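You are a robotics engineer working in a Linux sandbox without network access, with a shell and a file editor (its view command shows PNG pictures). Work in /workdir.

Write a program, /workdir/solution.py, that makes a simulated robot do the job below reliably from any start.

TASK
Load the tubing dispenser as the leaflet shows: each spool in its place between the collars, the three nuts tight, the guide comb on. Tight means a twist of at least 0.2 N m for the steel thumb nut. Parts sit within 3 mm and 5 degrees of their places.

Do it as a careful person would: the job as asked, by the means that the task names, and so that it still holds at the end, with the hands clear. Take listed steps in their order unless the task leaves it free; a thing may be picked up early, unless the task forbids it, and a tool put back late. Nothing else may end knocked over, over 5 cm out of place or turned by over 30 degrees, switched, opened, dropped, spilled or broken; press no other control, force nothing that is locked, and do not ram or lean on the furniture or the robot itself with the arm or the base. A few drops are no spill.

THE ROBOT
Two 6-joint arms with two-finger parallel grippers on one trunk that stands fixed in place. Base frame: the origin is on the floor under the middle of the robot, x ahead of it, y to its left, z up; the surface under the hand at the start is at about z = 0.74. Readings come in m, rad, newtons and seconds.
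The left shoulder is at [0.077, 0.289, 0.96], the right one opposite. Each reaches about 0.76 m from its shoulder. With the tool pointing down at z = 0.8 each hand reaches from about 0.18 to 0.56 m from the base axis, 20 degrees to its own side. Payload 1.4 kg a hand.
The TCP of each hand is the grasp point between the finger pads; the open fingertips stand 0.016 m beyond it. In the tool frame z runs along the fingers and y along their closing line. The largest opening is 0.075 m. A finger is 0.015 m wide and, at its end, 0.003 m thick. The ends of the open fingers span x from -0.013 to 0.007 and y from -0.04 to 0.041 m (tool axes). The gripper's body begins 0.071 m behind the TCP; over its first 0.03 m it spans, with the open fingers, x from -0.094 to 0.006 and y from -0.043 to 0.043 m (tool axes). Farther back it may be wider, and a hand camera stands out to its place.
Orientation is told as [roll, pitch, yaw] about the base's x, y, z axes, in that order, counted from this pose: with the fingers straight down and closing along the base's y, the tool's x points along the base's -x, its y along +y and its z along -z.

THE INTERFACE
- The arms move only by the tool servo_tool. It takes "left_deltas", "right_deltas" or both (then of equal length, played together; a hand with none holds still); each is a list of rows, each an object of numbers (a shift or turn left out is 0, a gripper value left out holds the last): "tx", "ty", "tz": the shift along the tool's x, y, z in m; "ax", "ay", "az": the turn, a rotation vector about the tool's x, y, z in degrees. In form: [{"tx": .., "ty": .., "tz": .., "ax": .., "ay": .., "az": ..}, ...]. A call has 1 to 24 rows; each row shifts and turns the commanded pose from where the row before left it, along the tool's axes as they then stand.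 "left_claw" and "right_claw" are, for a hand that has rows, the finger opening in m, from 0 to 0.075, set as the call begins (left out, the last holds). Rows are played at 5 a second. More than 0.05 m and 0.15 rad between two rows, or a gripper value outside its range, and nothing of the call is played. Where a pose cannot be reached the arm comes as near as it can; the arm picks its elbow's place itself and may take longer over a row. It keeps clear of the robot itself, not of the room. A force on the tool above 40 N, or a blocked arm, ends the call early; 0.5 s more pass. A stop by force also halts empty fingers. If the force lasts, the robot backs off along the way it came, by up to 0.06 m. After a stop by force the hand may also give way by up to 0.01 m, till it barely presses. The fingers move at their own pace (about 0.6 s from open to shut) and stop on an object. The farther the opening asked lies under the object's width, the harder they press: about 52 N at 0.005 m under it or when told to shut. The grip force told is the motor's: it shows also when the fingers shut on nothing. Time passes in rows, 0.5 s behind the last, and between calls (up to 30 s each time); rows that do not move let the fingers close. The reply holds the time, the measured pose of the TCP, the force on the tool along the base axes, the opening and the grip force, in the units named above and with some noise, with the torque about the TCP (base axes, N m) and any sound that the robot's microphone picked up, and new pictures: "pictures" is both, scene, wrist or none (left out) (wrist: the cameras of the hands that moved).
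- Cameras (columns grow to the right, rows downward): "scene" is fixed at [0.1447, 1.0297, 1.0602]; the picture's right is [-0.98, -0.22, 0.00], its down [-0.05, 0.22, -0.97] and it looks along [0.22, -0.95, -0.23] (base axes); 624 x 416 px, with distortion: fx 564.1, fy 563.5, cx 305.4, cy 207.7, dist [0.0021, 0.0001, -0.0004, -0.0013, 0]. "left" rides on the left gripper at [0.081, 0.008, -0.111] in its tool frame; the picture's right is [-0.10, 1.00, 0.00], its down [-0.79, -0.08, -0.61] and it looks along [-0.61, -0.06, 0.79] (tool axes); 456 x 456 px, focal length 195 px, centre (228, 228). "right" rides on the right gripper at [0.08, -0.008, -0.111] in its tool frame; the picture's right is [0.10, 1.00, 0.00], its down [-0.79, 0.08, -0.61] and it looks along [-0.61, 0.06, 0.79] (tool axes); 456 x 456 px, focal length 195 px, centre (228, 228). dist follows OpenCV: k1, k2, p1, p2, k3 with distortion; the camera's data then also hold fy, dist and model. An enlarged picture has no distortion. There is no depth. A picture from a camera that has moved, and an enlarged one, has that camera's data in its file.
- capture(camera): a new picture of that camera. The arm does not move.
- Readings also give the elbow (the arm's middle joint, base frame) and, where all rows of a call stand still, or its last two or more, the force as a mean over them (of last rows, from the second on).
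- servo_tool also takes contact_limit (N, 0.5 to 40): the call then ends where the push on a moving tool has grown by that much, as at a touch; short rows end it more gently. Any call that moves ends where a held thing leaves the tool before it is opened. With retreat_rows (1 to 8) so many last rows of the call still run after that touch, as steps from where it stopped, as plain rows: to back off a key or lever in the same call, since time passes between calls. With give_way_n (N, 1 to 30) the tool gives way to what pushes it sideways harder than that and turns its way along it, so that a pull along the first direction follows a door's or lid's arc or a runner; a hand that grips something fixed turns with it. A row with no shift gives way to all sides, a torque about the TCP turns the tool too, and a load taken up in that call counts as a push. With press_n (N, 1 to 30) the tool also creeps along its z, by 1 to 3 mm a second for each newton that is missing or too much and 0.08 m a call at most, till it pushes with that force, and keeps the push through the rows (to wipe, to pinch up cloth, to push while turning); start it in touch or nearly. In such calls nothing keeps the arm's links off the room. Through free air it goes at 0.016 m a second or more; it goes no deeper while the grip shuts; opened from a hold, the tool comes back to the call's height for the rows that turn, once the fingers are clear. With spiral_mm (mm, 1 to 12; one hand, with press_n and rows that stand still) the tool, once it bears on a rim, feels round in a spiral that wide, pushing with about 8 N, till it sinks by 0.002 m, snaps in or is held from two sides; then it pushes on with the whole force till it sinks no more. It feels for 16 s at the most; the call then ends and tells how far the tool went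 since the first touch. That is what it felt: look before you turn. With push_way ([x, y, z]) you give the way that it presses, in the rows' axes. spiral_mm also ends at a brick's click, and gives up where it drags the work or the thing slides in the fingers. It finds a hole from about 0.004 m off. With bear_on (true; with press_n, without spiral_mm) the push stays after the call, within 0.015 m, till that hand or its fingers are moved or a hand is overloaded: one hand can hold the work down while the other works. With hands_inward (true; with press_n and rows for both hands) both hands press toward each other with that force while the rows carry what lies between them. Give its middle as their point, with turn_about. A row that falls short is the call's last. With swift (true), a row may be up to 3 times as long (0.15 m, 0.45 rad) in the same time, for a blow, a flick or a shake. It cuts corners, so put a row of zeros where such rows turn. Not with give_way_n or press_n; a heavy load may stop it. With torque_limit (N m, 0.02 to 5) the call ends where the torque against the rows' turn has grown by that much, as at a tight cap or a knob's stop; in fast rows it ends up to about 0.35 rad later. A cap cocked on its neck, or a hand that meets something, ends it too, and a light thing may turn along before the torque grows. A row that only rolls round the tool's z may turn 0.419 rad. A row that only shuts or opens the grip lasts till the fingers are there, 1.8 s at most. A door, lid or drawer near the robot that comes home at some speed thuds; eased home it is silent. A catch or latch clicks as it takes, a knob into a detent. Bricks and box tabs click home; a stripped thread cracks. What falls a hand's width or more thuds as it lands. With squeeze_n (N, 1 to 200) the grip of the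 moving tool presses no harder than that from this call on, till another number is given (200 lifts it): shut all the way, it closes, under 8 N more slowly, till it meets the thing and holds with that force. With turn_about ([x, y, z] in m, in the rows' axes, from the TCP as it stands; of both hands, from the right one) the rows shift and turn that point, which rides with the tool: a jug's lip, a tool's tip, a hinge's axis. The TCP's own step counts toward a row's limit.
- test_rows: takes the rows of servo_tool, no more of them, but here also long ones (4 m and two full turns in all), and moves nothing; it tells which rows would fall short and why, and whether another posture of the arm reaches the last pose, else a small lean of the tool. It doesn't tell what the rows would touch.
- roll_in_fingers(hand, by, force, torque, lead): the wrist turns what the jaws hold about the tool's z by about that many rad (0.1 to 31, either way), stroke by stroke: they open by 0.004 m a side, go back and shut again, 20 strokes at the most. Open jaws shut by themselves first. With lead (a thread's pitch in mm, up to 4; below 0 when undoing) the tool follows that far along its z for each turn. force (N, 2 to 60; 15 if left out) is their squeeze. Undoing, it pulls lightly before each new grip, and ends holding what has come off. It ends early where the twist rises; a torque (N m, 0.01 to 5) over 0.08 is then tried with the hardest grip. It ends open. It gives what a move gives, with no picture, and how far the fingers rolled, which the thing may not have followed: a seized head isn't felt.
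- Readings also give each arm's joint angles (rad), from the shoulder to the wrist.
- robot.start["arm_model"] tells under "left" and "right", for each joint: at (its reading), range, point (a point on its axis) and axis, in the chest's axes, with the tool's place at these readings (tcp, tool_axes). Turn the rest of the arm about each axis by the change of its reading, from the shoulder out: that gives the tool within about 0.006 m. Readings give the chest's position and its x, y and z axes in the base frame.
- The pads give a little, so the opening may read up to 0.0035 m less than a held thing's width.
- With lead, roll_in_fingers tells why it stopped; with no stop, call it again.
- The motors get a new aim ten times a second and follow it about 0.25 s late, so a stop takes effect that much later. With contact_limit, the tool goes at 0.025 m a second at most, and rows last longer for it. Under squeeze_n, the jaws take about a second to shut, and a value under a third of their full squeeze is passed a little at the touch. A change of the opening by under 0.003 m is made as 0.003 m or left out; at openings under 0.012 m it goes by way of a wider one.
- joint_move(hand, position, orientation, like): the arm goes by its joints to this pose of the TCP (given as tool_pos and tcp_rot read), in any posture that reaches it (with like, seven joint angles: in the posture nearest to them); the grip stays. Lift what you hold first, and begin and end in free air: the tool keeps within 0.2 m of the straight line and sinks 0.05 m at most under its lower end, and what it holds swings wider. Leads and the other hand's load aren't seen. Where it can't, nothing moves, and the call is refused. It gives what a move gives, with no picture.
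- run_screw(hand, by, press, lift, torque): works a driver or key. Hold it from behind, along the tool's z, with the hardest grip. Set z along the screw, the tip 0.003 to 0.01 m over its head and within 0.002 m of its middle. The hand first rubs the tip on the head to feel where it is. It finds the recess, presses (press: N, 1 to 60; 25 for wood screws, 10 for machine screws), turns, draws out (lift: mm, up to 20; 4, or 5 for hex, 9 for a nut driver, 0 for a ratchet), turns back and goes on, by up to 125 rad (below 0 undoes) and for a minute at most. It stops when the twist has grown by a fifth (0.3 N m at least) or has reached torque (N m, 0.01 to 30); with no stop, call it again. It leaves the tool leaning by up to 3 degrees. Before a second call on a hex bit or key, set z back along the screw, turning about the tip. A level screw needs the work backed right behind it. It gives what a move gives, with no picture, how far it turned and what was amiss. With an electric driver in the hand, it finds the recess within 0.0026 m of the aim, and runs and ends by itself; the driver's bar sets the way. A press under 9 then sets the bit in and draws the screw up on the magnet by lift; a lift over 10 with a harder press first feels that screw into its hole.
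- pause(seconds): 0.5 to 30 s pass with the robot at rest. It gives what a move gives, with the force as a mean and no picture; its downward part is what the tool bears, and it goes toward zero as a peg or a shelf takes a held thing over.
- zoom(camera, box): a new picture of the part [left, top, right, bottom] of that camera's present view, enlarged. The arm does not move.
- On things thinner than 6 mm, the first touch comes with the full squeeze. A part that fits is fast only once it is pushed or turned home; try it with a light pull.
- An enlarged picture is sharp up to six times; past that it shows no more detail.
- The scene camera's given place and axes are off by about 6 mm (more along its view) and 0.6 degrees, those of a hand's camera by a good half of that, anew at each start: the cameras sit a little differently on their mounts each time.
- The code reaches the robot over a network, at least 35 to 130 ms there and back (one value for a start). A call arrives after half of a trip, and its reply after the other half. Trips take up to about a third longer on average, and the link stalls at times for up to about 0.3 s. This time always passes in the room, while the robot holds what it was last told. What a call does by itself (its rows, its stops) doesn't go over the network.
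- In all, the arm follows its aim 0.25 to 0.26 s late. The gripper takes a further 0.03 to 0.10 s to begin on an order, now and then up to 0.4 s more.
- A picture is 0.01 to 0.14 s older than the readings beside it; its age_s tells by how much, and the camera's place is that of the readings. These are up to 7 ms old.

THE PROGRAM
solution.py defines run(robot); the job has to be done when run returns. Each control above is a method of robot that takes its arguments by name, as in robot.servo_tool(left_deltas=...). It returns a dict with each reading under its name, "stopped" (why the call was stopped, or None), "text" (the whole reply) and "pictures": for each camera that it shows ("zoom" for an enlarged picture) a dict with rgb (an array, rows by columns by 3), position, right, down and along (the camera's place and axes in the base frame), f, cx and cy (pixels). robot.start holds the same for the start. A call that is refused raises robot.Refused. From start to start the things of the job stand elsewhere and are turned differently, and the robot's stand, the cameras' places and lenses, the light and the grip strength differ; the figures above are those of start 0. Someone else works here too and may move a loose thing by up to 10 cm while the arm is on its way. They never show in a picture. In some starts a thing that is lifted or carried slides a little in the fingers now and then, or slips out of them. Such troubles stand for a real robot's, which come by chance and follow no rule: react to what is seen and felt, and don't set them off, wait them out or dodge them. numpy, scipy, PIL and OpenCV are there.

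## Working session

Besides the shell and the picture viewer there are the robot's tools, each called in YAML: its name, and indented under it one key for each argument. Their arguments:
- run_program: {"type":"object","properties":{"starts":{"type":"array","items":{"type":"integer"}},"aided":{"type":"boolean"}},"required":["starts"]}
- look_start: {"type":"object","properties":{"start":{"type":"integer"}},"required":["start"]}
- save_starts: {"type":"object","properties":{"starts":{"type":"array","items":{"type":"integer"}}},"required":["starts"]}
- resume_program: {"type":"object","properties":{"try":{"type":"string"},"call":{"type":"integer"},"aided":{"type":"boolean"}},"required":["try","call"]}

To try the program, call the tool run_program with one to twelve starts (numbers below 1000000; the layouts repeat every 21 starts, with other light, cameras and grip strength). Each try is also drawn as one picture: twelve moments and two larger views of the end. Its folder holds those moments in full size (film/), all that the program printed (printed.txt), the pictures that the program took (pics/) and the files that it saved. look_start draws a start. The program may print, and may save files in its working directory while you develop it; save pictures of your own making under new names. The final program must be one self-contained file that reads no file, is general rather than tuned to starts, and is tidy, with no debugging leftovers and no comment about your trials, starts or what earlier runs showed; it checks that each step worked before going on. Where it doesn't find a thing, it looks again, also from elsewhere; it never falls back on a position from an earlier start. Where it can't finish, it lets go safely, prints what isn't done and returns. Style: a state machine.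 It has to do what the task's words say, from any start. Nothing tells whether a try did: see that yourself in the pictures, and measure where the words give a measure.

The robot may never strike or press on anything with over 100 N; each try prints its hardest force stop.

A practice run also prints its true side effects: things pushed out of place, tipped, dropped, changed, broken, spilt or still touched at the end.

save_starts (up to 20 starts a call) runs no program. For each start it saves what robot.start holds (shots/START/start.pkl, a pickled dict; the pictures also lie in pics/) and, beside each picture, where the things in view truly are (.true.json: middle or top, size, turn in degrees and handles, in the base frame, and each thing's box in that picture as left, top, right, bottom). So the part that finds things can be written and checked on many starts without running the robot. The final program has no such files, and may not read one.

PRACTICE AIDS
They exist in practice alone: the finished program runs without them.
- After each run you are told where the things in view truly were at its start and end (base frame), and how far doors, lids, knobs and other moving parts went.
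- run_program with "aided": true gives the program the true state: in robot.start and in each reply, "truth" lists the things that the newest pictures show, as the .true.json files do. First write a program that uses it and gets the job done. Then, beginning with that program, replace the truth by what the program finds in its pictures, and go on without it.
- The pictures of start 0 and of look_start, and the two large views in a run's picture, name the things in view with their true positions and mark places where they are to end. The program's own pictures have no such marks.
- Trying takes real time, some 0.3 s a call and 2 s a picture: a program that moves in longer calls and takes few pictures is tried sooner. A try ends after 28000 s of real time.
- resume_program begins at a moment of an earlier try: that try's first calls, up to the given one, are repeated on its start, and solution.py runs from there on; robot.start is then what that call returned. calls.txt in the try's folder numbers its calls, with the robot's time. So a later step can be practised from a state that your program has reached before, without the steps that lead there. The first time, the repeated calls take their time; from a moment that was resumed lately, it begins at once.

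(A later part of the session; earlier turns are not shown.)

View /workdir/tmp/a.png

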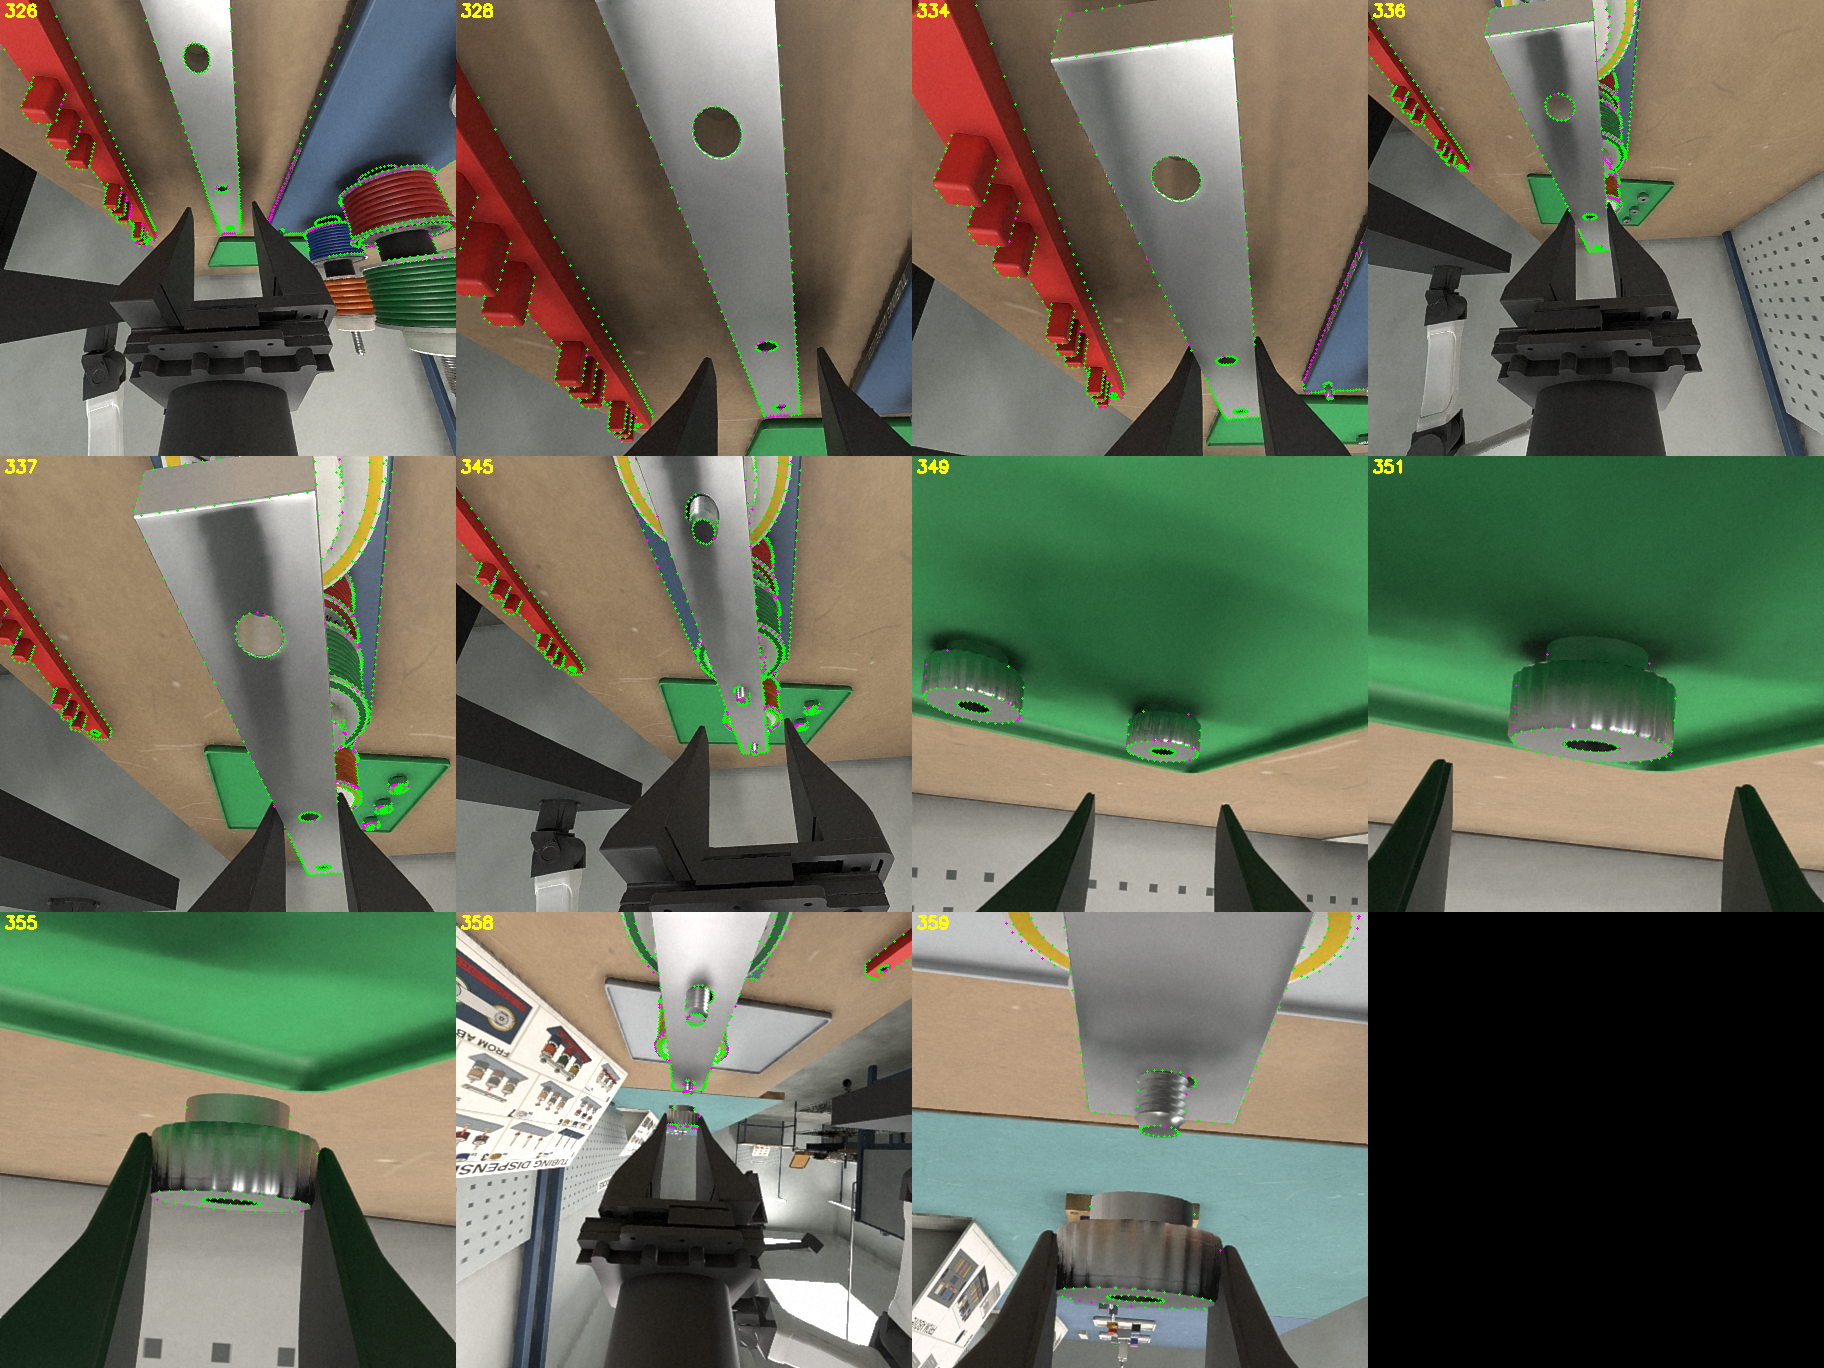

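```bash
cd /workdir; ls; wc -l src/*; cat dev/build.sh; cat dev/x.py; cat dev/rec.py; cat dev/res.py
```

```text
__pycache__
dev
pics
runs
shots
solution.py
src
start0
tmp
  161 src/a_geometry.py
  185 src/b_shapes.py
  148 src/c_belief.py
  198 src/d_vision.py
  149 src/d_vision2.py
  148 src/e_motion.py
  144 src/f_bench.py
  150 src/g_plan.py
  214 src/h_job.py
 1497 total
#!/bin/bash
# build.sh [extra files appended after src]
cd /workdir; cat src/*.py "$@" > solution.py; python3 -m py_compile solution.py && wc -l solution.py
def HOOK(job):
    for a in job.bench.arms: del a.lags; a.bias=USUAL_BIAS.copy(); a.friction=USUAL_FRICTION.copy()
MOST_TROUBLES=0

# ---- dev recorder
import pickle as _pk, traceback as _tb, time as _time, os as _os, sys as _sys, base64 as _b64, zlib as _zl, io as _io
np.set_printoptions(precision=1,suppress=True,linewidth=220)
class Rec:
    def __init__(s,robot):
        s._r=robot; s.start=robot.start; s.Refused=robot.Refused; s.log=[('start',{},s._strip(robot.start))]; s.notes=[]; s.truth=robot.start.get('truth'); s.lines=[]; s.base=0; s.fits=[]; s.chk={}
    def n(s): return s.base+len(s.log)-1
    def note(s,*a):
        s.lines.append('[%d] '%s.n()+' '.join(('%.2f'%x if isinstance(x,float) else str(x)) for x in a))
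    def _strip(s,r):
        r=dict(r); r.pop('arm_model',None)
        if 'pictures' in r: r['pictures']={k:{a:b for a,b in p.items() if a!='rgb'} for k,p in r['pictures'].items()}
        return r
    def __getattr__(s,n):
        if n.startswith('__'): raise AttributeError(n)
        f=getattr(s._r,n)
        def g(**kw):
            try: r=f(**kw)
            except s.Refused as e:
                s.log.append((n,kw,str(e))); s.note('REFUSED',str(e)); raise
            s.log.append((n,kw,s._strip(r)))
            if r.get('truth'): s.truth=r['truth']
            if r.get('stopped'): s.note('STOPPED',r['stopped'])
            for l in r.get('text','').split('\n'):
                if 'sound' in l or 'heard' in l: s.note('SOUND',l)
            return r
        return g
_fit=View.fit
def _fit2(self,things,others,sought=()):
    r=_fit(self,things,others,sought)
    if hasattr(self,'last'):
        e,h=self.last; REC.fits.append((REC.n(),e.pixels.astype(np.float16),(h>0.4)))
    if sought: REC.note('   fit',' '.join('%s %.2f/%d'%(t.kind,*r[t]) for t in r if t in sought),'|',' '.join('%s %.2f/%d'%(t.kind[:5],*r[t]) for t in r if t not in sought and r[t][1] and r[t][0]<0.42))
    return r
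View.fit=_fit2
class _P(_pk.Pickler):
    def persistent_id(s,o):
        if o is REC: return 'robot'
        if isinstance(o,Shape):
            for k,v in SHAPES.items(): 
                if v is o: return 'shape:'+k
        if o is PLATFORM: return 'class:PLATFORM'
        if isinstance(o,type) and globals().get(o.__name__) is o: return 'class:'+o.__name__
class _U(_pk.Unpickler):
    def persistent_load(s,p):
        return REC if p=='robot' else SHAPES[p[6:]] if p.startswith('shape:') else globals()[p[6:]]
def _dump(job):
    st=job.state; job.state=st.__name__; keep=[a.reply for a in job.bench.arms]
    for a in job.bench.arms: a.reply=REC._strip(a.reply)
    f=_io.BytesIO(); _P(f).dump(job); job.state=st
    for a,k in zip(job.bench.arms,keep): a.reply=k
    return _zl.compress(f.getvalue())
def print(*a):
    REC.note('PRINT',*a); __builtins__['print'](*a) if isinstance(__builtins__,dict) else __builtins__.print(*a)
RESUME=None; STOP=lambda job: False; HOOK=None
def run(robot):
    global REC
    REC=Rec(robot); t0=_time.time(); job=None
    try:
        if RESUME:
            REC.base=RESUME[0]; job=_U(_io.BytesIO(_zl.decompress(_b64.b64decode(RESUME[1])))).load(); job.state=getattr(job,job.state)
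        else: job=Job(REC)
        if HOOK: HOOK(job)
        while job.state is not None and not STOP(job):
            nm=job.state.__name__; p=job.plan
            REC.note('==',nm,len(job.placed),*((p.part.kind,p.arm.name,'tilt %.0f'%(180-lean_of(p.grasp.hand)/DEG),'merit %.2f'%p.merit,'aside %s'%(p.goal.pose[:2,3]*100) if p.aside else '') if nm=='pick' else ()))
            if nm in ('choose','tighten','carry','start_nut','recover'): REC.chk[REC.n()]=(nm,len(job.placed),_dump(job))
            job.state=job.step() if hasattr(job,'step') else job.state()
        if job.state is not None: REC.chk[REC.n()]=(job.state.__name__,len(job.placed),_dump(job))
    except Exception: print(_tb.format_exc()[-700:])
    _pk.dump((REC.log,REC.notes),open('log.pkl','wb')); _pk.dump((REC.base,REC.fits),open('fits.pkl','wb')); _pk.dump(REC.chk,open('chk.pkl','wb')); open('notes.txt','w').write('\n'.join(REC.lines)+'\n')
    print('placed',len(job.placed) if job else 0,'calls',REC.n(),'real %.0f s'%(_time.time()-t0))
# res.py RUN [call] : writes dev/r.py with the checkpoint at or before call
import sys,pickle,base64
C=pickle.load(open('/workdir/runs/'+sys.argv[1]+'/chk.pkl','rb'))
if len(sys.argv)<3: print({k:v[:2] for k,v in C.items()}); sys.exit()
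k=max(c for c in C if c<=int(sys.argv[2])); print(k,C[k][:2])
open('/workdir/dev/r.py','w').write('RESUME=(%d,%r)\n'%(k,base64.b64encode(C[k][2]).decode()))
```

```bash
cd /workdir; cat src/a_geometry.py src/b_shapes.py
```

```text
"""Loads the tubing dispenser as its leaflet shows.

The arms are soft and their readings are degrees off, so all fine work is steered by the hand
cameras: one Kalman filter holds the errors of both arms and the poses of all things, and is
corrected by fitting the things' edges to each picture. A state machine takes the leaflet's
steps one by one, and checks each before it goes on.
"""
import cv2
import numpy as np

MM = 0.001
DEG = np.pi / 180
UP = np.array([0.0, 0.0, 1.0])
TABLE = 0.74


# ---------------------------------------------------------------- frames (4 x 4 matrices)

def rot(vector):
    return cv2.Rodrigues(np.array(vector, float))[0]


def rotvec(matrix):
    return cv2.Rodrigues(np.ascontiguousarray(matrix[:3, :3]))[0].ravel()


def frame(place=(0, 0, 0), axes=np.eye(3)):
    pose = np.eye(4)
    pose[:3, :3], pose[:3, 3] = axes, place
    return pose


def standing(x, y, z, yaw=0.0):
    return frame((x, y, z), rot(UP * yaw))


def inverse(pose):
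    return frame(-pose[:3, 3] @ pose[:3, :3], pose[:3, :3].T)


def transform(pose, points):
    return np.asarray(points) @ pose[:3, :3].T + pose[:3, 3]


def shifted(pose, shift):
    return frame(pose[:3, 3] + shift, pose[:3, :3])


def lifted(pose, height):
    return shifted(pose, UP * height)


def turned(pose, vector, about):
    turn = rot(vector)
    return frame(about + turn @ (pose[:3, 3] - about), turn @ pose[:3, :3])


def between(first, last, part):
    turn = rotvec(first[:3, :3].T @ last[:3, :3])
    return frame(first[:3, 3] + part * (last[:3, 3] - first[:3, 3]), first[:3, :3] @ rot(part * turn))


def gap(first, last):
    """Distance and angle between two poses."""
    return length(last[:3, 3] - first[:3, 3]), length(rotvec(first[:3, :3].T @ last[:3, :3]))


def length(vector):
    return float(np.linalg.norm(vector))


def wrap(angle, period=2 * np.pi):
    return (angle + period / 2) % period - period / 2


def yaw_of(pose):
    return np.arctan2(-pose[0, 1], pose[1, 1])


def lean_of(pose):
    return np.arccos(np.clip(pose[2, 2], -1, 1))


def hand_axes(yaw, tilt):
    """Tool axes with a level closing line and the fingers tilted from straight down toward yaw."""
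    return rot(UP * yaw) @ rot((0, -tilt, 0)) @ np.diag([-1.0, 1.0, -1.0])


def twists(points, axes):
    """Velocity at the origin and spin (6 x n) of unit turns about these axes through these points."""
    return np.concatenate([np.cross(points, axes), axes], axis=-1).T


def free_twists(pose, axes):
    """Twists of the shifts along, and the turns about, these axes at the origin of pose."""
    return np.hstack([np.vstack([axes, np.zeros((3, 3))]), twists(pose[:3, 3], axes.T)])


# ---------------------------------------------------------------- kinematics of one arm

SHOULDER = np.array([0.06, 0.3, 0.96])
SHOULDER_OUT, UPPER_ARM, FOREARM, WRIST, ELBOW_BEND = 0.02, 0.264, 0.2522, 0.0741, 0.2402
WRIST_TO_TCP = np.array([0.0439, 0.0, 0.1662])
LOWEST = np.array([-2.583, -1.536, 0.035, -1.536, 0.035, -2.059])
HIGHEST = np.array([3.019, 2.059, 3.054, 1.536, 3.107, 2.059])
LINK_WEIGHTS = np.array([13.7, 9.8, 4.4, 3.9, 5.9])


def arm_plane(azimuth):
    cos, sin = np.cos(azimuth), np.sin(azimuth)
    return np.array([cos, sin, 0.0]), np.array([-sin, cos, 0.0])


def forward(q, side):
    """Tool pose, and a point on and the direction of each joint's axis; side is 1 on the left."""
    out, across = arm_plane(-side * q[0])

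    def ray(angle):
        return np.sin(angle) * out + np.cos(angle) * UP

    root = SHOULDER * (1, side, 1)
    shoulder = root + SHOULDER_OUT * out
    elbow = shoulder + UPPER_ARM * ray(q[1])
    knuckle = elbow + FOREARM * ray(q[1] + q[2] - ELBOW_BEND)
    pitch = q[1] + q[2] + q[3]
    wrist = knuckle + WRIST * ray(pitch)
    swing = side * ray(pitch - np.pi / 2)
    axes = (rot(swing * (q[4] - np.pi / 2)) @ np.stack([-side * swing, across, ray(pitch)], 1)
            @ rot(-side * q[5] * UP))
    return (frame(wrist + axes @ WRIST_TO_TCP, axes),
            np.array([root, shoulder, elbow, knuckle, wrist, wrist]),
            np.array([-side * UP, across, across, across, swing, -side * axes[:, 2]]))


def backward(pose, side):
    """Joint angles for a tool pose, and how much farther the arm could stretch."""
    axes = pose[:3, :3]
    wrist = pose[:3, 3] - axes @ WRIST_TO_TCP - SHOULDER * (1, side, 1)
    azimuth = np.arctan2(wrist[1], wrist[0])
    out, across = arm_plane(azimuth)
    pitch = np.arctan2(axes[:, 2] @ out, axes[2, 2]) % (2 * np.pi)
    along, normal = np.sin(pitch) * out + np.cos(pitch) * UP, np.sin(pitch) * UP - np.cos(pitch) * out
    swing = np.arcsin(np.clip(axes[:, 2] @ across, -1, 1))
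    far, high = wrist @ out - SHOULDER_OUT - WRIST * np.sin(pitch), wrist[2] - WRIST * np.cos(pitch)
    span = np.hypot(far, high)
    bend = np.arccos(np.clip((span ** 2 - UPPER_ARM ** 2 - FOREARM ** 2) / (2 * UPPER_ARM * FOREARM), -1, 1))
    raised = np.arctan2(far, high) - np.arctan2(FOREARM * np.sin(bend), UPPER_ARM + FOREARM * np.cos(bend))
    roll = (rot(normal * swing) @ np.stack([-normal, across, along], 1)).T @ axes
    q = np.array([-side * azimuth, raised, bend + ELBOW_BEND, pitch - raised - bend - ELBOW_BEND,
                  np.pi / 2 + side * swing, -side * np.arctan2(roll[1, 0], roll[0, 0])])
    return q, UPPER_ARM + FOREARM - span


def gravity_torques(q, side):
    pose, points, axes = forward(q, side)
    centres = np.vstack([(points[1:4] + points[2:5]) / 2, points[4] + np.outer([0.02, 0.075], pose[:3, 2])])
    levers = centres[None] - points[:, None]
    torques = levers[..., 0] * axes[:, 1:2] - levers[..., 1] * axes[:, :1]
    return (np.triu(torques, -1) * LINK_WEIGHTS).sum(1)


# ---------------------------------------------------------------- shapes

class Drum:
    """An upright cylinder."""

    def __init__(self, radius, low, high, x=0.0, y=0.0, ends=(True, True)):
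        self.radius, self.low, self.high = radius * MM, low * MM, high * MM
        self.middle, self.ends = np.array([x, y]) * MM, ends

    def outlines(self, eye):
        lines = [circle(self.radius, z, *self.middle) for z, seen in zip((self.low, self.high), self.ends) if seen]
        away = eye[:2] - self.middle
        if length(away) > self.radius:
            for sign in (-1, 1):
                angle = np.arctan2(away[1], away[0]) + sign * np.arccos(self.radius / length(away))
                x, y = self.middle + self.radius * np.array([np.cos(angle), np.sin(angle)])
                lines.append(straight((x, y, self.low), (x, y, self.high), (np.cos(angle), np.sin(angle), 0)))
        return lines

    def hides(self, points, eye, grow):
        start, way = points[:, :2] - self.middle, eye - points
        a, b = (way[:, :2] ** 2).sum(1) + 1e-12, (start * way[:, :2]).sum(1)
        root = np.sqrt(np.maximum(b * b - a * ((start ** 2).sum(1) - (self.radius + grow) ** 2), 0))
        caps = np.sort((np.array([self.low - grow, self.high + grow]) - points[:, 2]) / (way[:, 2] + 1e-12), 0)
        return np.maximum((-b - root) / a, caps[0]).clip(0) < np.minimum((-b + root) / a, caps[1]).clip(None, 1)

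    def distance(self, points):
        sideways = np.linalg.norm(points[:, :2] - self.middle, axis=1) - self.radius
        return outside(np.stack([sideways, np.maximum(self.low - points[:, 2], points[:, 2] - self.high)], 1))


class Block:
    """A convex solid, given by its faces' outward normals and their distances from the origin."""

    def __init__(self, normals, offsets):
        scale = np.linalg.norm(normals, axis=1)
        self.normals, self.offsets = np.array(normals) / scale[:, None], np.array(offsets) * MM / scale

    def outlines(self, eye):
        return []

    def hides(self, points, eye, grow):
        rate = (eye - points) @ self.normals.T + 1e-12
        crossing = (self.offsets + grow[:, None] - points @ self.normals.T) / rate
        return np.where(rate < 0, crossing, 0).max(1).clip(0) < np.where(rate > 0, crossing, 1).min(1).clip(None, 1)

    def distance(self, points):
        return outside(points @ self.normals.T - self.offsets)


class Box(Block):
    """A box. If its edges are rounded, only its contour is sought; a tint is the colour that ends there."""

    def __init__(self, xs, ys, zs, rounding=0.0, tint=None):
        self.limits, self.rounding, self.tint = np.array([xs, ys, zs]) * MM, rounding * MM, tint
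        offsets = np.array([-xs[0], -ys[0], -zs[0], xs[1], ys[1], zs[1]])
        super().__init__(np.vstack([-np.eye(3), np.eye(3)]), offsets - 0.3 * rounding)

    def outlines(self, eye):
        lines, core = [], self.limits + (self.rounding, -self.rounding)
        for along, a, b in ((0, 1, 2), (1, 2, 0), (2, 0, 1)):
            for i, j in ((0, 0), (0, 1), (1, 0), (1, 1)):
                ends, out = np.zeros((2, 3)), np.zeros(3)
                ends[:, along], ends[:, a], ends[:, b] = core[along], core[a, i], core[b, j]
                out[a], out[b] = 2 * i - 1, 2 * j - 1
                facing = np.count_nonzero((eye - ends[0]) * out > 0)
                if facing == 1 or (facing == 2 and not self.rounding):
                    normal = np.cross(eye - ends[0], np.eye(3)[along])
                    normal *= np.sign(normal @ out) / length(normal)
                    lines.append(straight(*ends + self.rounding * normal, out, self.tint))
        return lines


def outside(excesses):
    return np.linalg.norm(excesses.clip(0), axis=1) + excesses.max(1).clip(None, 0)


def line(points, tangents, outward, tint=None):
    """Edge samples as rows of: point, tangent, outward direction, colour that falls off outward."""
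    columns = points, tangents, outward, (0, 0, 0) if tint is None else tint
    return np.hstack([np.broadcast_to(column, points.shape) for column in columns])


def circle(radius, z, x=0.0, y=0.0):
    angles = np.linspace(0, 2 * np.pi, int(16 + 1.4 * radius / MM), endpoint=False)
    outward = np.stack([np.cos(angles), np.sin(angles), 0 * angles], 1)
    return line((x, y, z) + radius * outward, np.cross(UP, outward), outward)


def straight(start, end, outward, tint=None):
    span = np.subtract(end, start)
    count = int(np.clip(length(span) / (2.5 * MM), 2, 40))
    return line(start + np.outer((np.arange(count) + 0.5) / count, span), span / length(span), outward, tint)


def lattice(*spans):
    """Points on the faces of a box whose spans are given in mm."""
    ticks = [np.linspace(low, high, int((high - low) / 8) + 2) for low, high in spans]
    points = np.stack(np.meshgrid(*ticks), -1).reshape(-1, 3)
    return points[((points == points.min(0)) | (points == points.max(0))).any(1)] * MM


class Shape:
    """Solids and further edges (holes, printed rings), about the middle of the thing's underside."""

    def __init__(self, solids, marks=(), width=0, height=0, reach=None):
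        self.solids, self.marks = solids, list(marks)
        self.width, self.height = width * MM, height * MM
        self.round = reach is None
        self.reach = self.width / 2 if self.round else reach * MM
        if self.round:
            self.skin = np.vstack([circle(self.reach, z)[::2, :3] for z in (0, self.height / 2, self.height)])
        else:
            self.skin = lattice((-width / 2, width / 2), (-reach, reach), (0, height))

    def outlines(self, eye):
        return [edge for solid in self.solids for edge in solid.outlines(eye)] + self.marks


def holes(radius, height, ys=(0,)):
    return [circle(radius * MM, z * MM, 0, y * MM) for y in ys for z in (0, height)]


def collar(width, height):
    return Shape([Drum(width / 2, 0.7, height - 0.7)], holes(8, height) + holes(width / 2 - 0.7, height), width, height)


def finger_solids(opening):
    """The fingers and the gripper's body in the tool's frame."""
    half = opening / 2 / MM
    solids = [Box((-100, 14), (-70, 70), (-100, -52))]
    for s in (-1, 1):
        sides = [(0, -s, 0), (1, 0, 0.11), (-1, 0, 0.66), (0, 0, 1), (0, 0, -1)]
        solids.append(Block(sides + [(0, s, 0.09)], [-half, 7.7, 18.2, 16, 15, half + 4.3]))
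        solids.append(Block(sides + [(0, s, 0.42)], [-half, 8, 18.2, -15, 60, half - 0.7]))
    return solids


def finger_skin(opening):
    """Points on the fingers in the tool's frame."""
    return np.array([(x, sign * (opening / 2 / MM + y), z) for z in np.linspace(-56, 16, 10)
                     for x in np.linspace(0.66 * z - 18.2, 7.7 - 0.11 * z, 3 + int((16 - z) / 10))
                     for y in (0, max(4.3 - 0.09 * z, -0.7 - 0.42 * z)) for sign in (-1, 1)]) * MM


def finger_shape(opening):
    """The outline of the fingers' ends as the hand's camera sees it."""
    corners = np.array([(-31.4, 0, -20.2), (-7.9, 0, 15.65), (5.85, 0, 15.9), (5.85, 2.87, 15.9),
                        (9.3, 5.6, -15.5), (10.4, 10.9, -31.2)]) * MM + (0, opening / 2, 0)
    marks = []
    for mirror in ((1, -1, 1), (1, 1, 1)):
        for start, end, outward in zip(corners, corners[1:], ((0, -1, 0), (0, -1, 0), UP, (0, 1, 0), (0, 1, 0))):
            trim = 0.15 * (end - start)
            marks.append(straight((start + trim) * mirror, (end - trim) * mirror, np.multiply(outward, mirror), DARK))
    return Shape([], marks, reach=60)


BODY_SKIN = np.vstack([lattice((-96, 12), (-48, 48), (-105, -55)), lattice((-78, -10), (-34, 34), (-200, -105))[::2],
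                       lattice((12, 66), (-10, 10), (-120, -104)),
                       transform(frame((0.081, 0, -0.11), rot((0, -38 * DEG, 0))), lattice((-15, 15), (-24, 24), (-18, 12)))])
BLUISH, REDDISH, DARK = (-0.9, 0, 0.9), (0.9, -0.9, 0), (-0.58, -0.58, -0.58)
RODS = (88, 0, -88)
PLATE_TOP, ROD_SHOULDER, ROD_TOP = 12, 126, 146
PIN_X, PIN_YS, PIN_TOP = -50, (110, -110), 23.5
TEETH = [group + offset for group in (70, 0, -70) for offset in (-13, 0, 13)]

BASE = Shape(
    [Box((-65.3, 45.6), (-129.6, 129.6), (0.6, PLATE_TOP), 2, BLUISH)]
    + [Drum(5.85, PLATE_TOP, ROD_SHOULDER - 0.5, y=y, ends=(False, True)) for y in RODS]
    + [Drum(3.8, ROD_SHOULDER, ROD_TOP - 2, y=y, ends=(False, False)) for y in RODS]
    + [Drum(3, PLATE_TOP, PIN_TOP - 1.5, PIN_X, y, ends=(True, False)) for y in PIN_YS],
    [circle(2.95 * MM, (ROD_TOP + 0.3) * MM, 0, y * MM) for y in RODS]
    + [circle(2 * MM, PIN_TOP * MM, PIN_X * MM, y * MM) for y in PIN_YS], 110, ROD_TOP, reach=146)
SPOOL = Shape([Drum(28, 34, 36), Drum(26.5, 2, 34, ends=(False, False)), Drum(28, 0, 2)],
              holes(8, 36) + holes(23.5, 36) + holes(26.9, 36), 56, 36)
NUT = Shape([Drum(12.5, 5, 15, ends=(False, True)), Drum(8, 0, 5, ends=(False, False))], holes(4.35, 15), 26, 15)
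BAR = Shape([Box((-13, 13), (-108, 108), (0, 12))], holes(4.7, 12, RODS), 26, 12, reach=109)
COMB = Shape([Box((-8, 8), (-120, 120), (0, 12), 0.4, REDDISH)]
             + [Box((-4, 4), (y - 2.9, y + 2.9), (11, 30), 1) for y in TEETH],
             holes(3.6, 12, PIN_YS), 16, 30, reach=121)
PLATFORM = Shape([Box((-200, 172), (-445, 445), (790, 865))], reach=480)
SHAPES = {"base": BASE, "brass collar": collar(26, 12), "spacer": collar(28, 18), "white collar": collar(32, 12),
          "spool": SPOOL, "nut": NUT, "bar": BAR, "comb": COMB}
```

```bash
cd /workdir; cat src/c_belief.py src/e_motion.py
```

```text
# ---------------------------------------------------------------- what is believed of arms and things

class Belief:
    """The joint covariance of the errors of all members: arms and things."""

    def __init__(self):
        self.cov, self.members = np.zeros((0, 0)), []

    def enrol(self, member, sigmas):
        known = len(self.cov)
        self.cov = np.pad(self.cov, (0, len(sigmas)))
        self.members.append(member)
        member.index = np.arange(known, len(self.cov))
        self.renew(member.index, sigmas)

    def renew(self, index, sigmas, keep=0.0):
        """Lets these errors keep only a part of what is known of them, and adds this much doubt."""
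        self.cov[index, :] *= keep
        self.cov[:, index] *= keep
        self.cov[index, index] += np.square(sigmas)

    def correct(self, step):
        for member in self.members:
            member.correct(step[member.index])


RESTING = np.array([4 * MM, 4 * MM, 0.15 * MM, 0.05 * DEG, 0.05 * DEG, 2 * DEG])


class Thing:
    """A rigid thing; its pose is told in the robot's frame, or in that of the arm or thing that holds it."""

    def __init__(self, belief, kind, shape, colour=None):
        self.belief, self.kind, self.shape, self.colour = belief, kind, shape, colour
        self.pose, self.holder, self.known = np.eye(4), None, False
        belief.enrol(self, RESTING)

    def settle(self, pose, sigmas=RESTING, holder=None):
        self.pose = pose if holder is None else inverse(holder.world()) @ pose
        self.holder, self.known = holder, True
        self.belief.renew(self.index, sigmas)

    def doubt(self, sigmas):
        self.belief.renew(self.index, sigmas, keep=1.0)

    def correct(self, step):
        self.pose = frame(self.pose[:3, 3] + step[:3], rot(step[3:]) @ self.pose[:3, :3])

    def world(self):
        return self.pose if self.holder is None else self.holder.world() @ self.pose

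    def place(self):
        return self.world()[:3, 3]

    def skin(self):
        return transform(self.world(), self.shape.skin)

    def distance(self, points):
        local = transform(inverse(self.world()), points)
        return min(solid.distance(local).min() for solid in self.shape.solids)

    def twists(self):
        """How the thing moves with each error of the belief."""
        if self.holder is None:
            matrix, axes = np.zeros((6, len(self.belief.cov))), np.eye(3)
        else:
            matrix, axes = self.holder.twists(), self.holder.world()[:3, :3]
        matrix[:, self.index] = free_twists(self.world(), axes)
        return matrix


CAMERA_MOUNTS = {"left": frame((0.0803, 0.008, -0.1103), rot((-0.4964, -0.5476, 1.6018))),
                 "right": frame((0.0807, -0.008, -0.1101), rot((-0.5332, -0.4842, 1.4155)))}
OFFSET, LOCAL, BACKLASH, SAG, STAND, MOUNT = (slice(6 * i, 6 * i + 6) for i in range(6))
LOCAL_SIGMA = 0.09 * DEG
USUAL_ERRORS = np.concatenate([
    np.array([0, 0, 0, 1.5, 0, 0]) * DEG, np.zeros(6), np.array([-15, -4, -1, -3, -9, -6]) * DEG / 100,
    np.array([0, 0.05, 0.05, 0.4, 1, 0]) * DEG, [6 * MM, 0, 0, 0, -0.4 * DEG, 0], np.zeros(6)])
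ERROR_SIGMAS = np.concatenate([
    np.array([0.7, 1, 1, 2.2, 1.6, 1.6]) * DEG, np.full(6, LOCAL_SIGMA), np.full(6, 0.04 * DEG),
    np.array([0.01, 0.05, 0.1, 0.4, 0.6, 0.01]) * DEG,
    [8 * MM, 4 * MM, 4 * MM], [0.4 * DEG] * 3, [3 * MM] * 3, [0.3 * DEG] * 3])


class ArmModel:
    """Where an arm truly is, given its joint readings and the errors learnt so far."""

    def __init__(self, belief, name):
        self.belief, self.name, self.side = belief, name, 1 if name == "left" else -1
        self.errors, self.way = USUAL_ERRORS.copy(), np.zeros(6)
        self.q, self.opening, self.reply = None, 0.075, None
        belief.enrol(self, ERROR_SIGMAS)
        self.fingers = Thing(belief, "fingers", finger_shape(self.opening))

    def read(self, reply):
        q = np.delete(reply[self.name + "_joint angles"], 2)
        pose, points, axes = forward(q, self.side)
        levers = np.cross(axes, pose[:3, 3] - points)
        q += levers @ np.linalg.solve(levers.T @ levers + 0.01 * np.eye(3), reply[self.name + "_tool_pos"] - pose[:3, 3])
        if self.q is not None and np.abs(q - self.q).max() > 0.0025:
            keep = 0.9 * np.exp(-length(q - self.q) / 0.6)
            self.errors[LOCAL] *= keep
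            self.belief.renew(self.index[LOCAL], np.full(6, LOCAL_SIGMA * np.sqrt(1 - keep ** 2)), keep)
            self.way = np.clip(self.way + (q - self.q) / 0.003, -1, 1)
        self.q, self.opening, self.reply = q, reply[self.name + "_opening"], reply

    def correct(self, step):
        self.errors += step

    def misreading(self, q, way):
        errors = self.errors
        return errors[OFFSET] + errors[LOCAL] + errors[BACKLASH] * way + errors[SAG] * gravity_torques(q, self.side)

    def stand(self):
        errors = self.errors[STAND]
        return turned(frame(errors[:3]), errors[3:], SHOULDER * (1, self.side, 1))

    def world(self):
        return self.stand() @ forward(self.q + self.misreading(self.q, self.way), self.side)[0]

    def hand(self):
        """The pose of the point between the pads."""
        return self.fingers.world()

    def mount(self):
        errors = self.errors[MOUNT]
        return turned(shifted(CAMERA_MOUNTS[self.name], errors[:3]), errors[3:],
                      CAMERA_MOUNTS[self.name][:3, 3] + errors[:3])

    def camera(self):
        return self.world() @ self.mount()

    def solve(self, hand, way=0.0):
        """The readings at which the hand truly has this pose, and the reach to spare."""
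        q, spare = backward(inverse(self.stand()) @ hand @ inverse(self.fingers.pose), self.side)
        q = q - self.misreading(q, way)
        return q, min(spare, 0.15 * (q - LOWEST).min(), 0.15 * (HIGHEST - q).min())

    def twists(self, of_camera=False):
        _, points, axes = forward(self.q + self.misreading(self.q, self.way), self.side)
        joints = twists(points, axes)
        matrix = np.zeros((6, len(self.belief.cov)))
        matrix[:, self.index] = np.hstack([
            joints, joints, joints * self.way, joints * gravity_torques(self.q, self.side),
            free_twists(frame(points[0]), np.eye(3)), free_twists(self.camera(), self.world()[:3, :3]) * of_camera])
        return matrix


# ---------------------------------------------------------------- moving an arm

class Trouble(Exception):
    """A step went wrong; the state machine decides how to go on."""


ROW_SHIFT, ROW_TURN, CALL_ROWS = 0.048, 0.145, 24
SAFE_HEIGHT = TABLE + (ROD_TOP + 50) * MM
USUAL_BIAS, USUAL_FRICTION, LOAD_FRICTION = np.array([[0, -2, -2, -3.5, 1, 1], [4, 5.7, 10, 11, 6.5, 5], [0, 1.15, 0, 0, 0, 0]]) / 1000
STIFFNESS = np.array([80, 80, 80, 40, 10, 10])


def paces(first, last, shift, turn=0.1):
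    """For each row, the part of the way from first to last that is done; it begins and ends slowly."""
    distance, angle = gap(first, last)
    count = int(np.ceil(max(distance / shift, angle / turn))) + 2
    pace = np.minimum(np.minimum(np.arange(count) + 1.0, np.arange(count, 0, -1) - 0.5) / 2.5, 1) ** 1.5
    return np.cumsum(pace) / pace.sum()


class Arm(ArmModel):
    """Moves a hand to true poses. The aim, the joint angles commanded, leads by the lag of friction and load."""

    def __init__(self, robot, belief, name):
        super().__init__(belief, name)
        self.robot, self.bias, self.friction, self.weight = robot, USUAL_BIAS.copy(), USUAL_FRICTION.copy(), 0.0
        self.read(robot.start)
        self.aim = self.q.copy()
        picture = robot.start["pictures"][name]
        self.lens = picture["f"], np.array([picture["cx"], picture["cy"]]), len(picture["rgb"])
        self.fingers.settle(self.world(), [0.5 * MM] * 3 + [0.2 * DEG] * 3, self)

    def play(self, aims, opening=None, **options):
        """Takes the aim through these joint angles, in one row each unless that is too far."""
        rows = []
        for goal in np.clip(aims, LOWEST + (0, 0, 0.3, 0, 0, 0), HIGHEST):
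            distance, angle = gap(forward(self.aim, self.side)[0], forward(goal, self.side)[0])
            for parts in range(int(1.05 * max(distance / ROW_SHIFT, angle / ROW_TURN)) + 1, 0, -1):
                after = self.aim + (goal - self.aim) / parts
                step = inverse(forward(self.aim, self.side)[0]) @ forward(after, self.side)[0]
                values = [*step[:3, 3], *rotvec(step) / DEG]
                rows.append({key: float(value) for key, value in zip(("tx", "ty", "tz", "ax", "ay", "az"), values)})
                self.aim = after
        if opening is not None:
            options[self.name + "_claw"] = float(np.clip(opening, 0, 0.075))
        for first in range(0, len(rows), CALL_ROWS):
            self.read(self.robot.servo_tool(**{self.name + "_deltas": rows[first:first + CALL_ROWS]}, **options))
            if self.reply["stopped"]:
                self.aim = self.q.copy()
                raise Trouble(f"the {self.name} arm was stopped: {self.reply['stopped']}")

    def grip(self, opening, **options):
        self.play([self.aim], opening, **options)

    def reset_aim(self):
        """Makes the commanded pose known again after a stop."""
        self.read(self.robot.joint_move(hand=self.name, position=self.reply[self.name + "_tool_pos"],
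                                        orientation=self.reply[self.name + "_tcp_rot"],
                                        like=self.reply[self.name + "_joint angles"]))
        self.aim = self.q.copy()

    def yielding(self, q, force):
        """How far the aim must lead the joints for the hand to exert this force."""
        pose, points, axes = forward(q, self.side)
        return np.cross(axes, pose[:3, 3] - points) @ force / STIFFNESS

    def lags(self, q):
        """How far the aim must lead the joints to hold them here, and how much more to move them."""
        return (self.bias + self.yielding(q, self.weight * UP),
                self.friction + LOAD_FRICTION * np.abs(gravity_torques(q, self.side)))

    def follow(self, poses, free=True, wait=0, **options):
        """Takes the hand through the poses; free says that nothing is touched, so that the lags can be learnt."""
        q, way, travel = self.q.copy(), self.way.copy(), np.zeros(6)
        bias, friction = self.lags(q)
        pull = np.clip((self.aim - q - bias) / friction, -1.3, 1.3)
        aims = [self.aim] * wait
        for pose in poses:
            step = self.solve(pose, way)[0] - q
            step *= np.abs(step) > 0.0005
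            travel = np.where(step * travel < 0, 0, travel) + step
            way, q, pull = np.clip(way + step / 0.003, -1, 1), q + step, np.where(step, np.sign(step), pull)
            bias, friction = self.lags(q)
            aims.append(q + bias + pull * friction)
        self.play(aims, **options)
        moved = np.abs(travel) > 0.008
        self.way[moved] = pull[moved]
        if free:
            misses = moved * np.clip(q - self.q, -0.012, 0.012)
            self.bias += 0.2 * misses
            self.friction = np.maximum(self.friction + 0.08 * pull * misses, 0.001)

    def move(self, goal, shift=0.03, **options):
        start = self.hand()
        self.follow([between(start, goal, part) for part in paces(start, goal, shift)], **options)

    def sink(self, depth, **options):
        """Lowers the aim as it is, so that each joint goes on against the same friction."""
        aimed = forward(self.aim, self.side)[0]
        self.play([backward(lifted(aimed, -depth * part), self.side)[0]
                   for part in paces(aimed, lifted(aimed, depth), 0.007)], **options)

    def land(self, goal, points, within):
        """Comes down on goal, and does so again while these points of the hand miss their places sideways."""
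        for tolerance in (*within * 1.15 ** np.arange(7), np.inf):
            self.move(goal, shift=0.01)
            misses = transform(goal, points) - transform(self.hand(), points)
            REC.note("   land", misses[:, :2].ravel() / MM, "high", -misses[:, 2] / MM)
            if np.linalg.norm(misses[:, :2], axis=1).max() < tolerance and np.abs(misses[:, 2]).max() < 2 * MM + tolerance / 2:
                return
            self.move(lifted(goal, 0.012), shift=0.012)

    def route(self, *stops):
        """Poses on a way through these stops on which the joints turn evenly."""
        poses = []
        for first, last in zip(stops, stops[1:]):
            start, end = (backward(pose, self.side)[0] for pose in (first, last))
            poses += [forward(start + part * (end - start), self.side)[0] for part in paces(first, last, 0.036)]
        return poses

    def raised(self, hand):
        """A pose over this one at a height that clears the rods, drawn in as far as the reach asks."""
        hand = lifted(hand, max(SAFE_HEIGHT - hand[2, 3], 0.02))
        inward = -arm_plane(self.bearing(hand[:3, 3]))[0]
        return next((pose for back in np.arange(0, 0.2, 0.01) for pose in [shifted(hand, back * inward)]
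                     if self.solve(pose)[1] > 8 * MM), hand)

    def look(self, points=None, margin=10):
        """A picture; given points, it is enlarged to a square round them."""
        if points is None:
            return View(self, self.robot.capture(camera=self.name)["pictures"][self.name])
        focal, centre, size = self.lens
        local = transform(inverse(self.camera()), points)
        pixels = (centre + focal * local[:, :2] / local[:, 2:].clip(0.02)).clip(0, size)
        side = int(np.clip(np.ptp(pixels, axis=0).max() + 2 * margin, size / 6, size))
        left, top = (int(value) for value in np.clip((pixels.min(0) + pixels.max(0) - side) / 2, 0, size - side))
        return View(self, self.robot.zoom(camera=self.name, box=[left, top, left + side, top + side])["pictures"]["zoom"])

    def gaze(self, target, distance, yaw, tilt):
        """The hand's pose that puts the target this far off in the part of the picture clear of the fingers."""
        axes = hand_axes(yaw, tilt)
        sight = np.array([-0.13, 0, 0.99])
        return frame(target - axes @ (distance * sight + CAMERA_MOUNTS[self.name][:3, 3]), axes)

    def bearing(self, place):
        return np.arctan2(place[1] - self.side * SHOULDER[1], place[0] - SHOULDER[0])
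```

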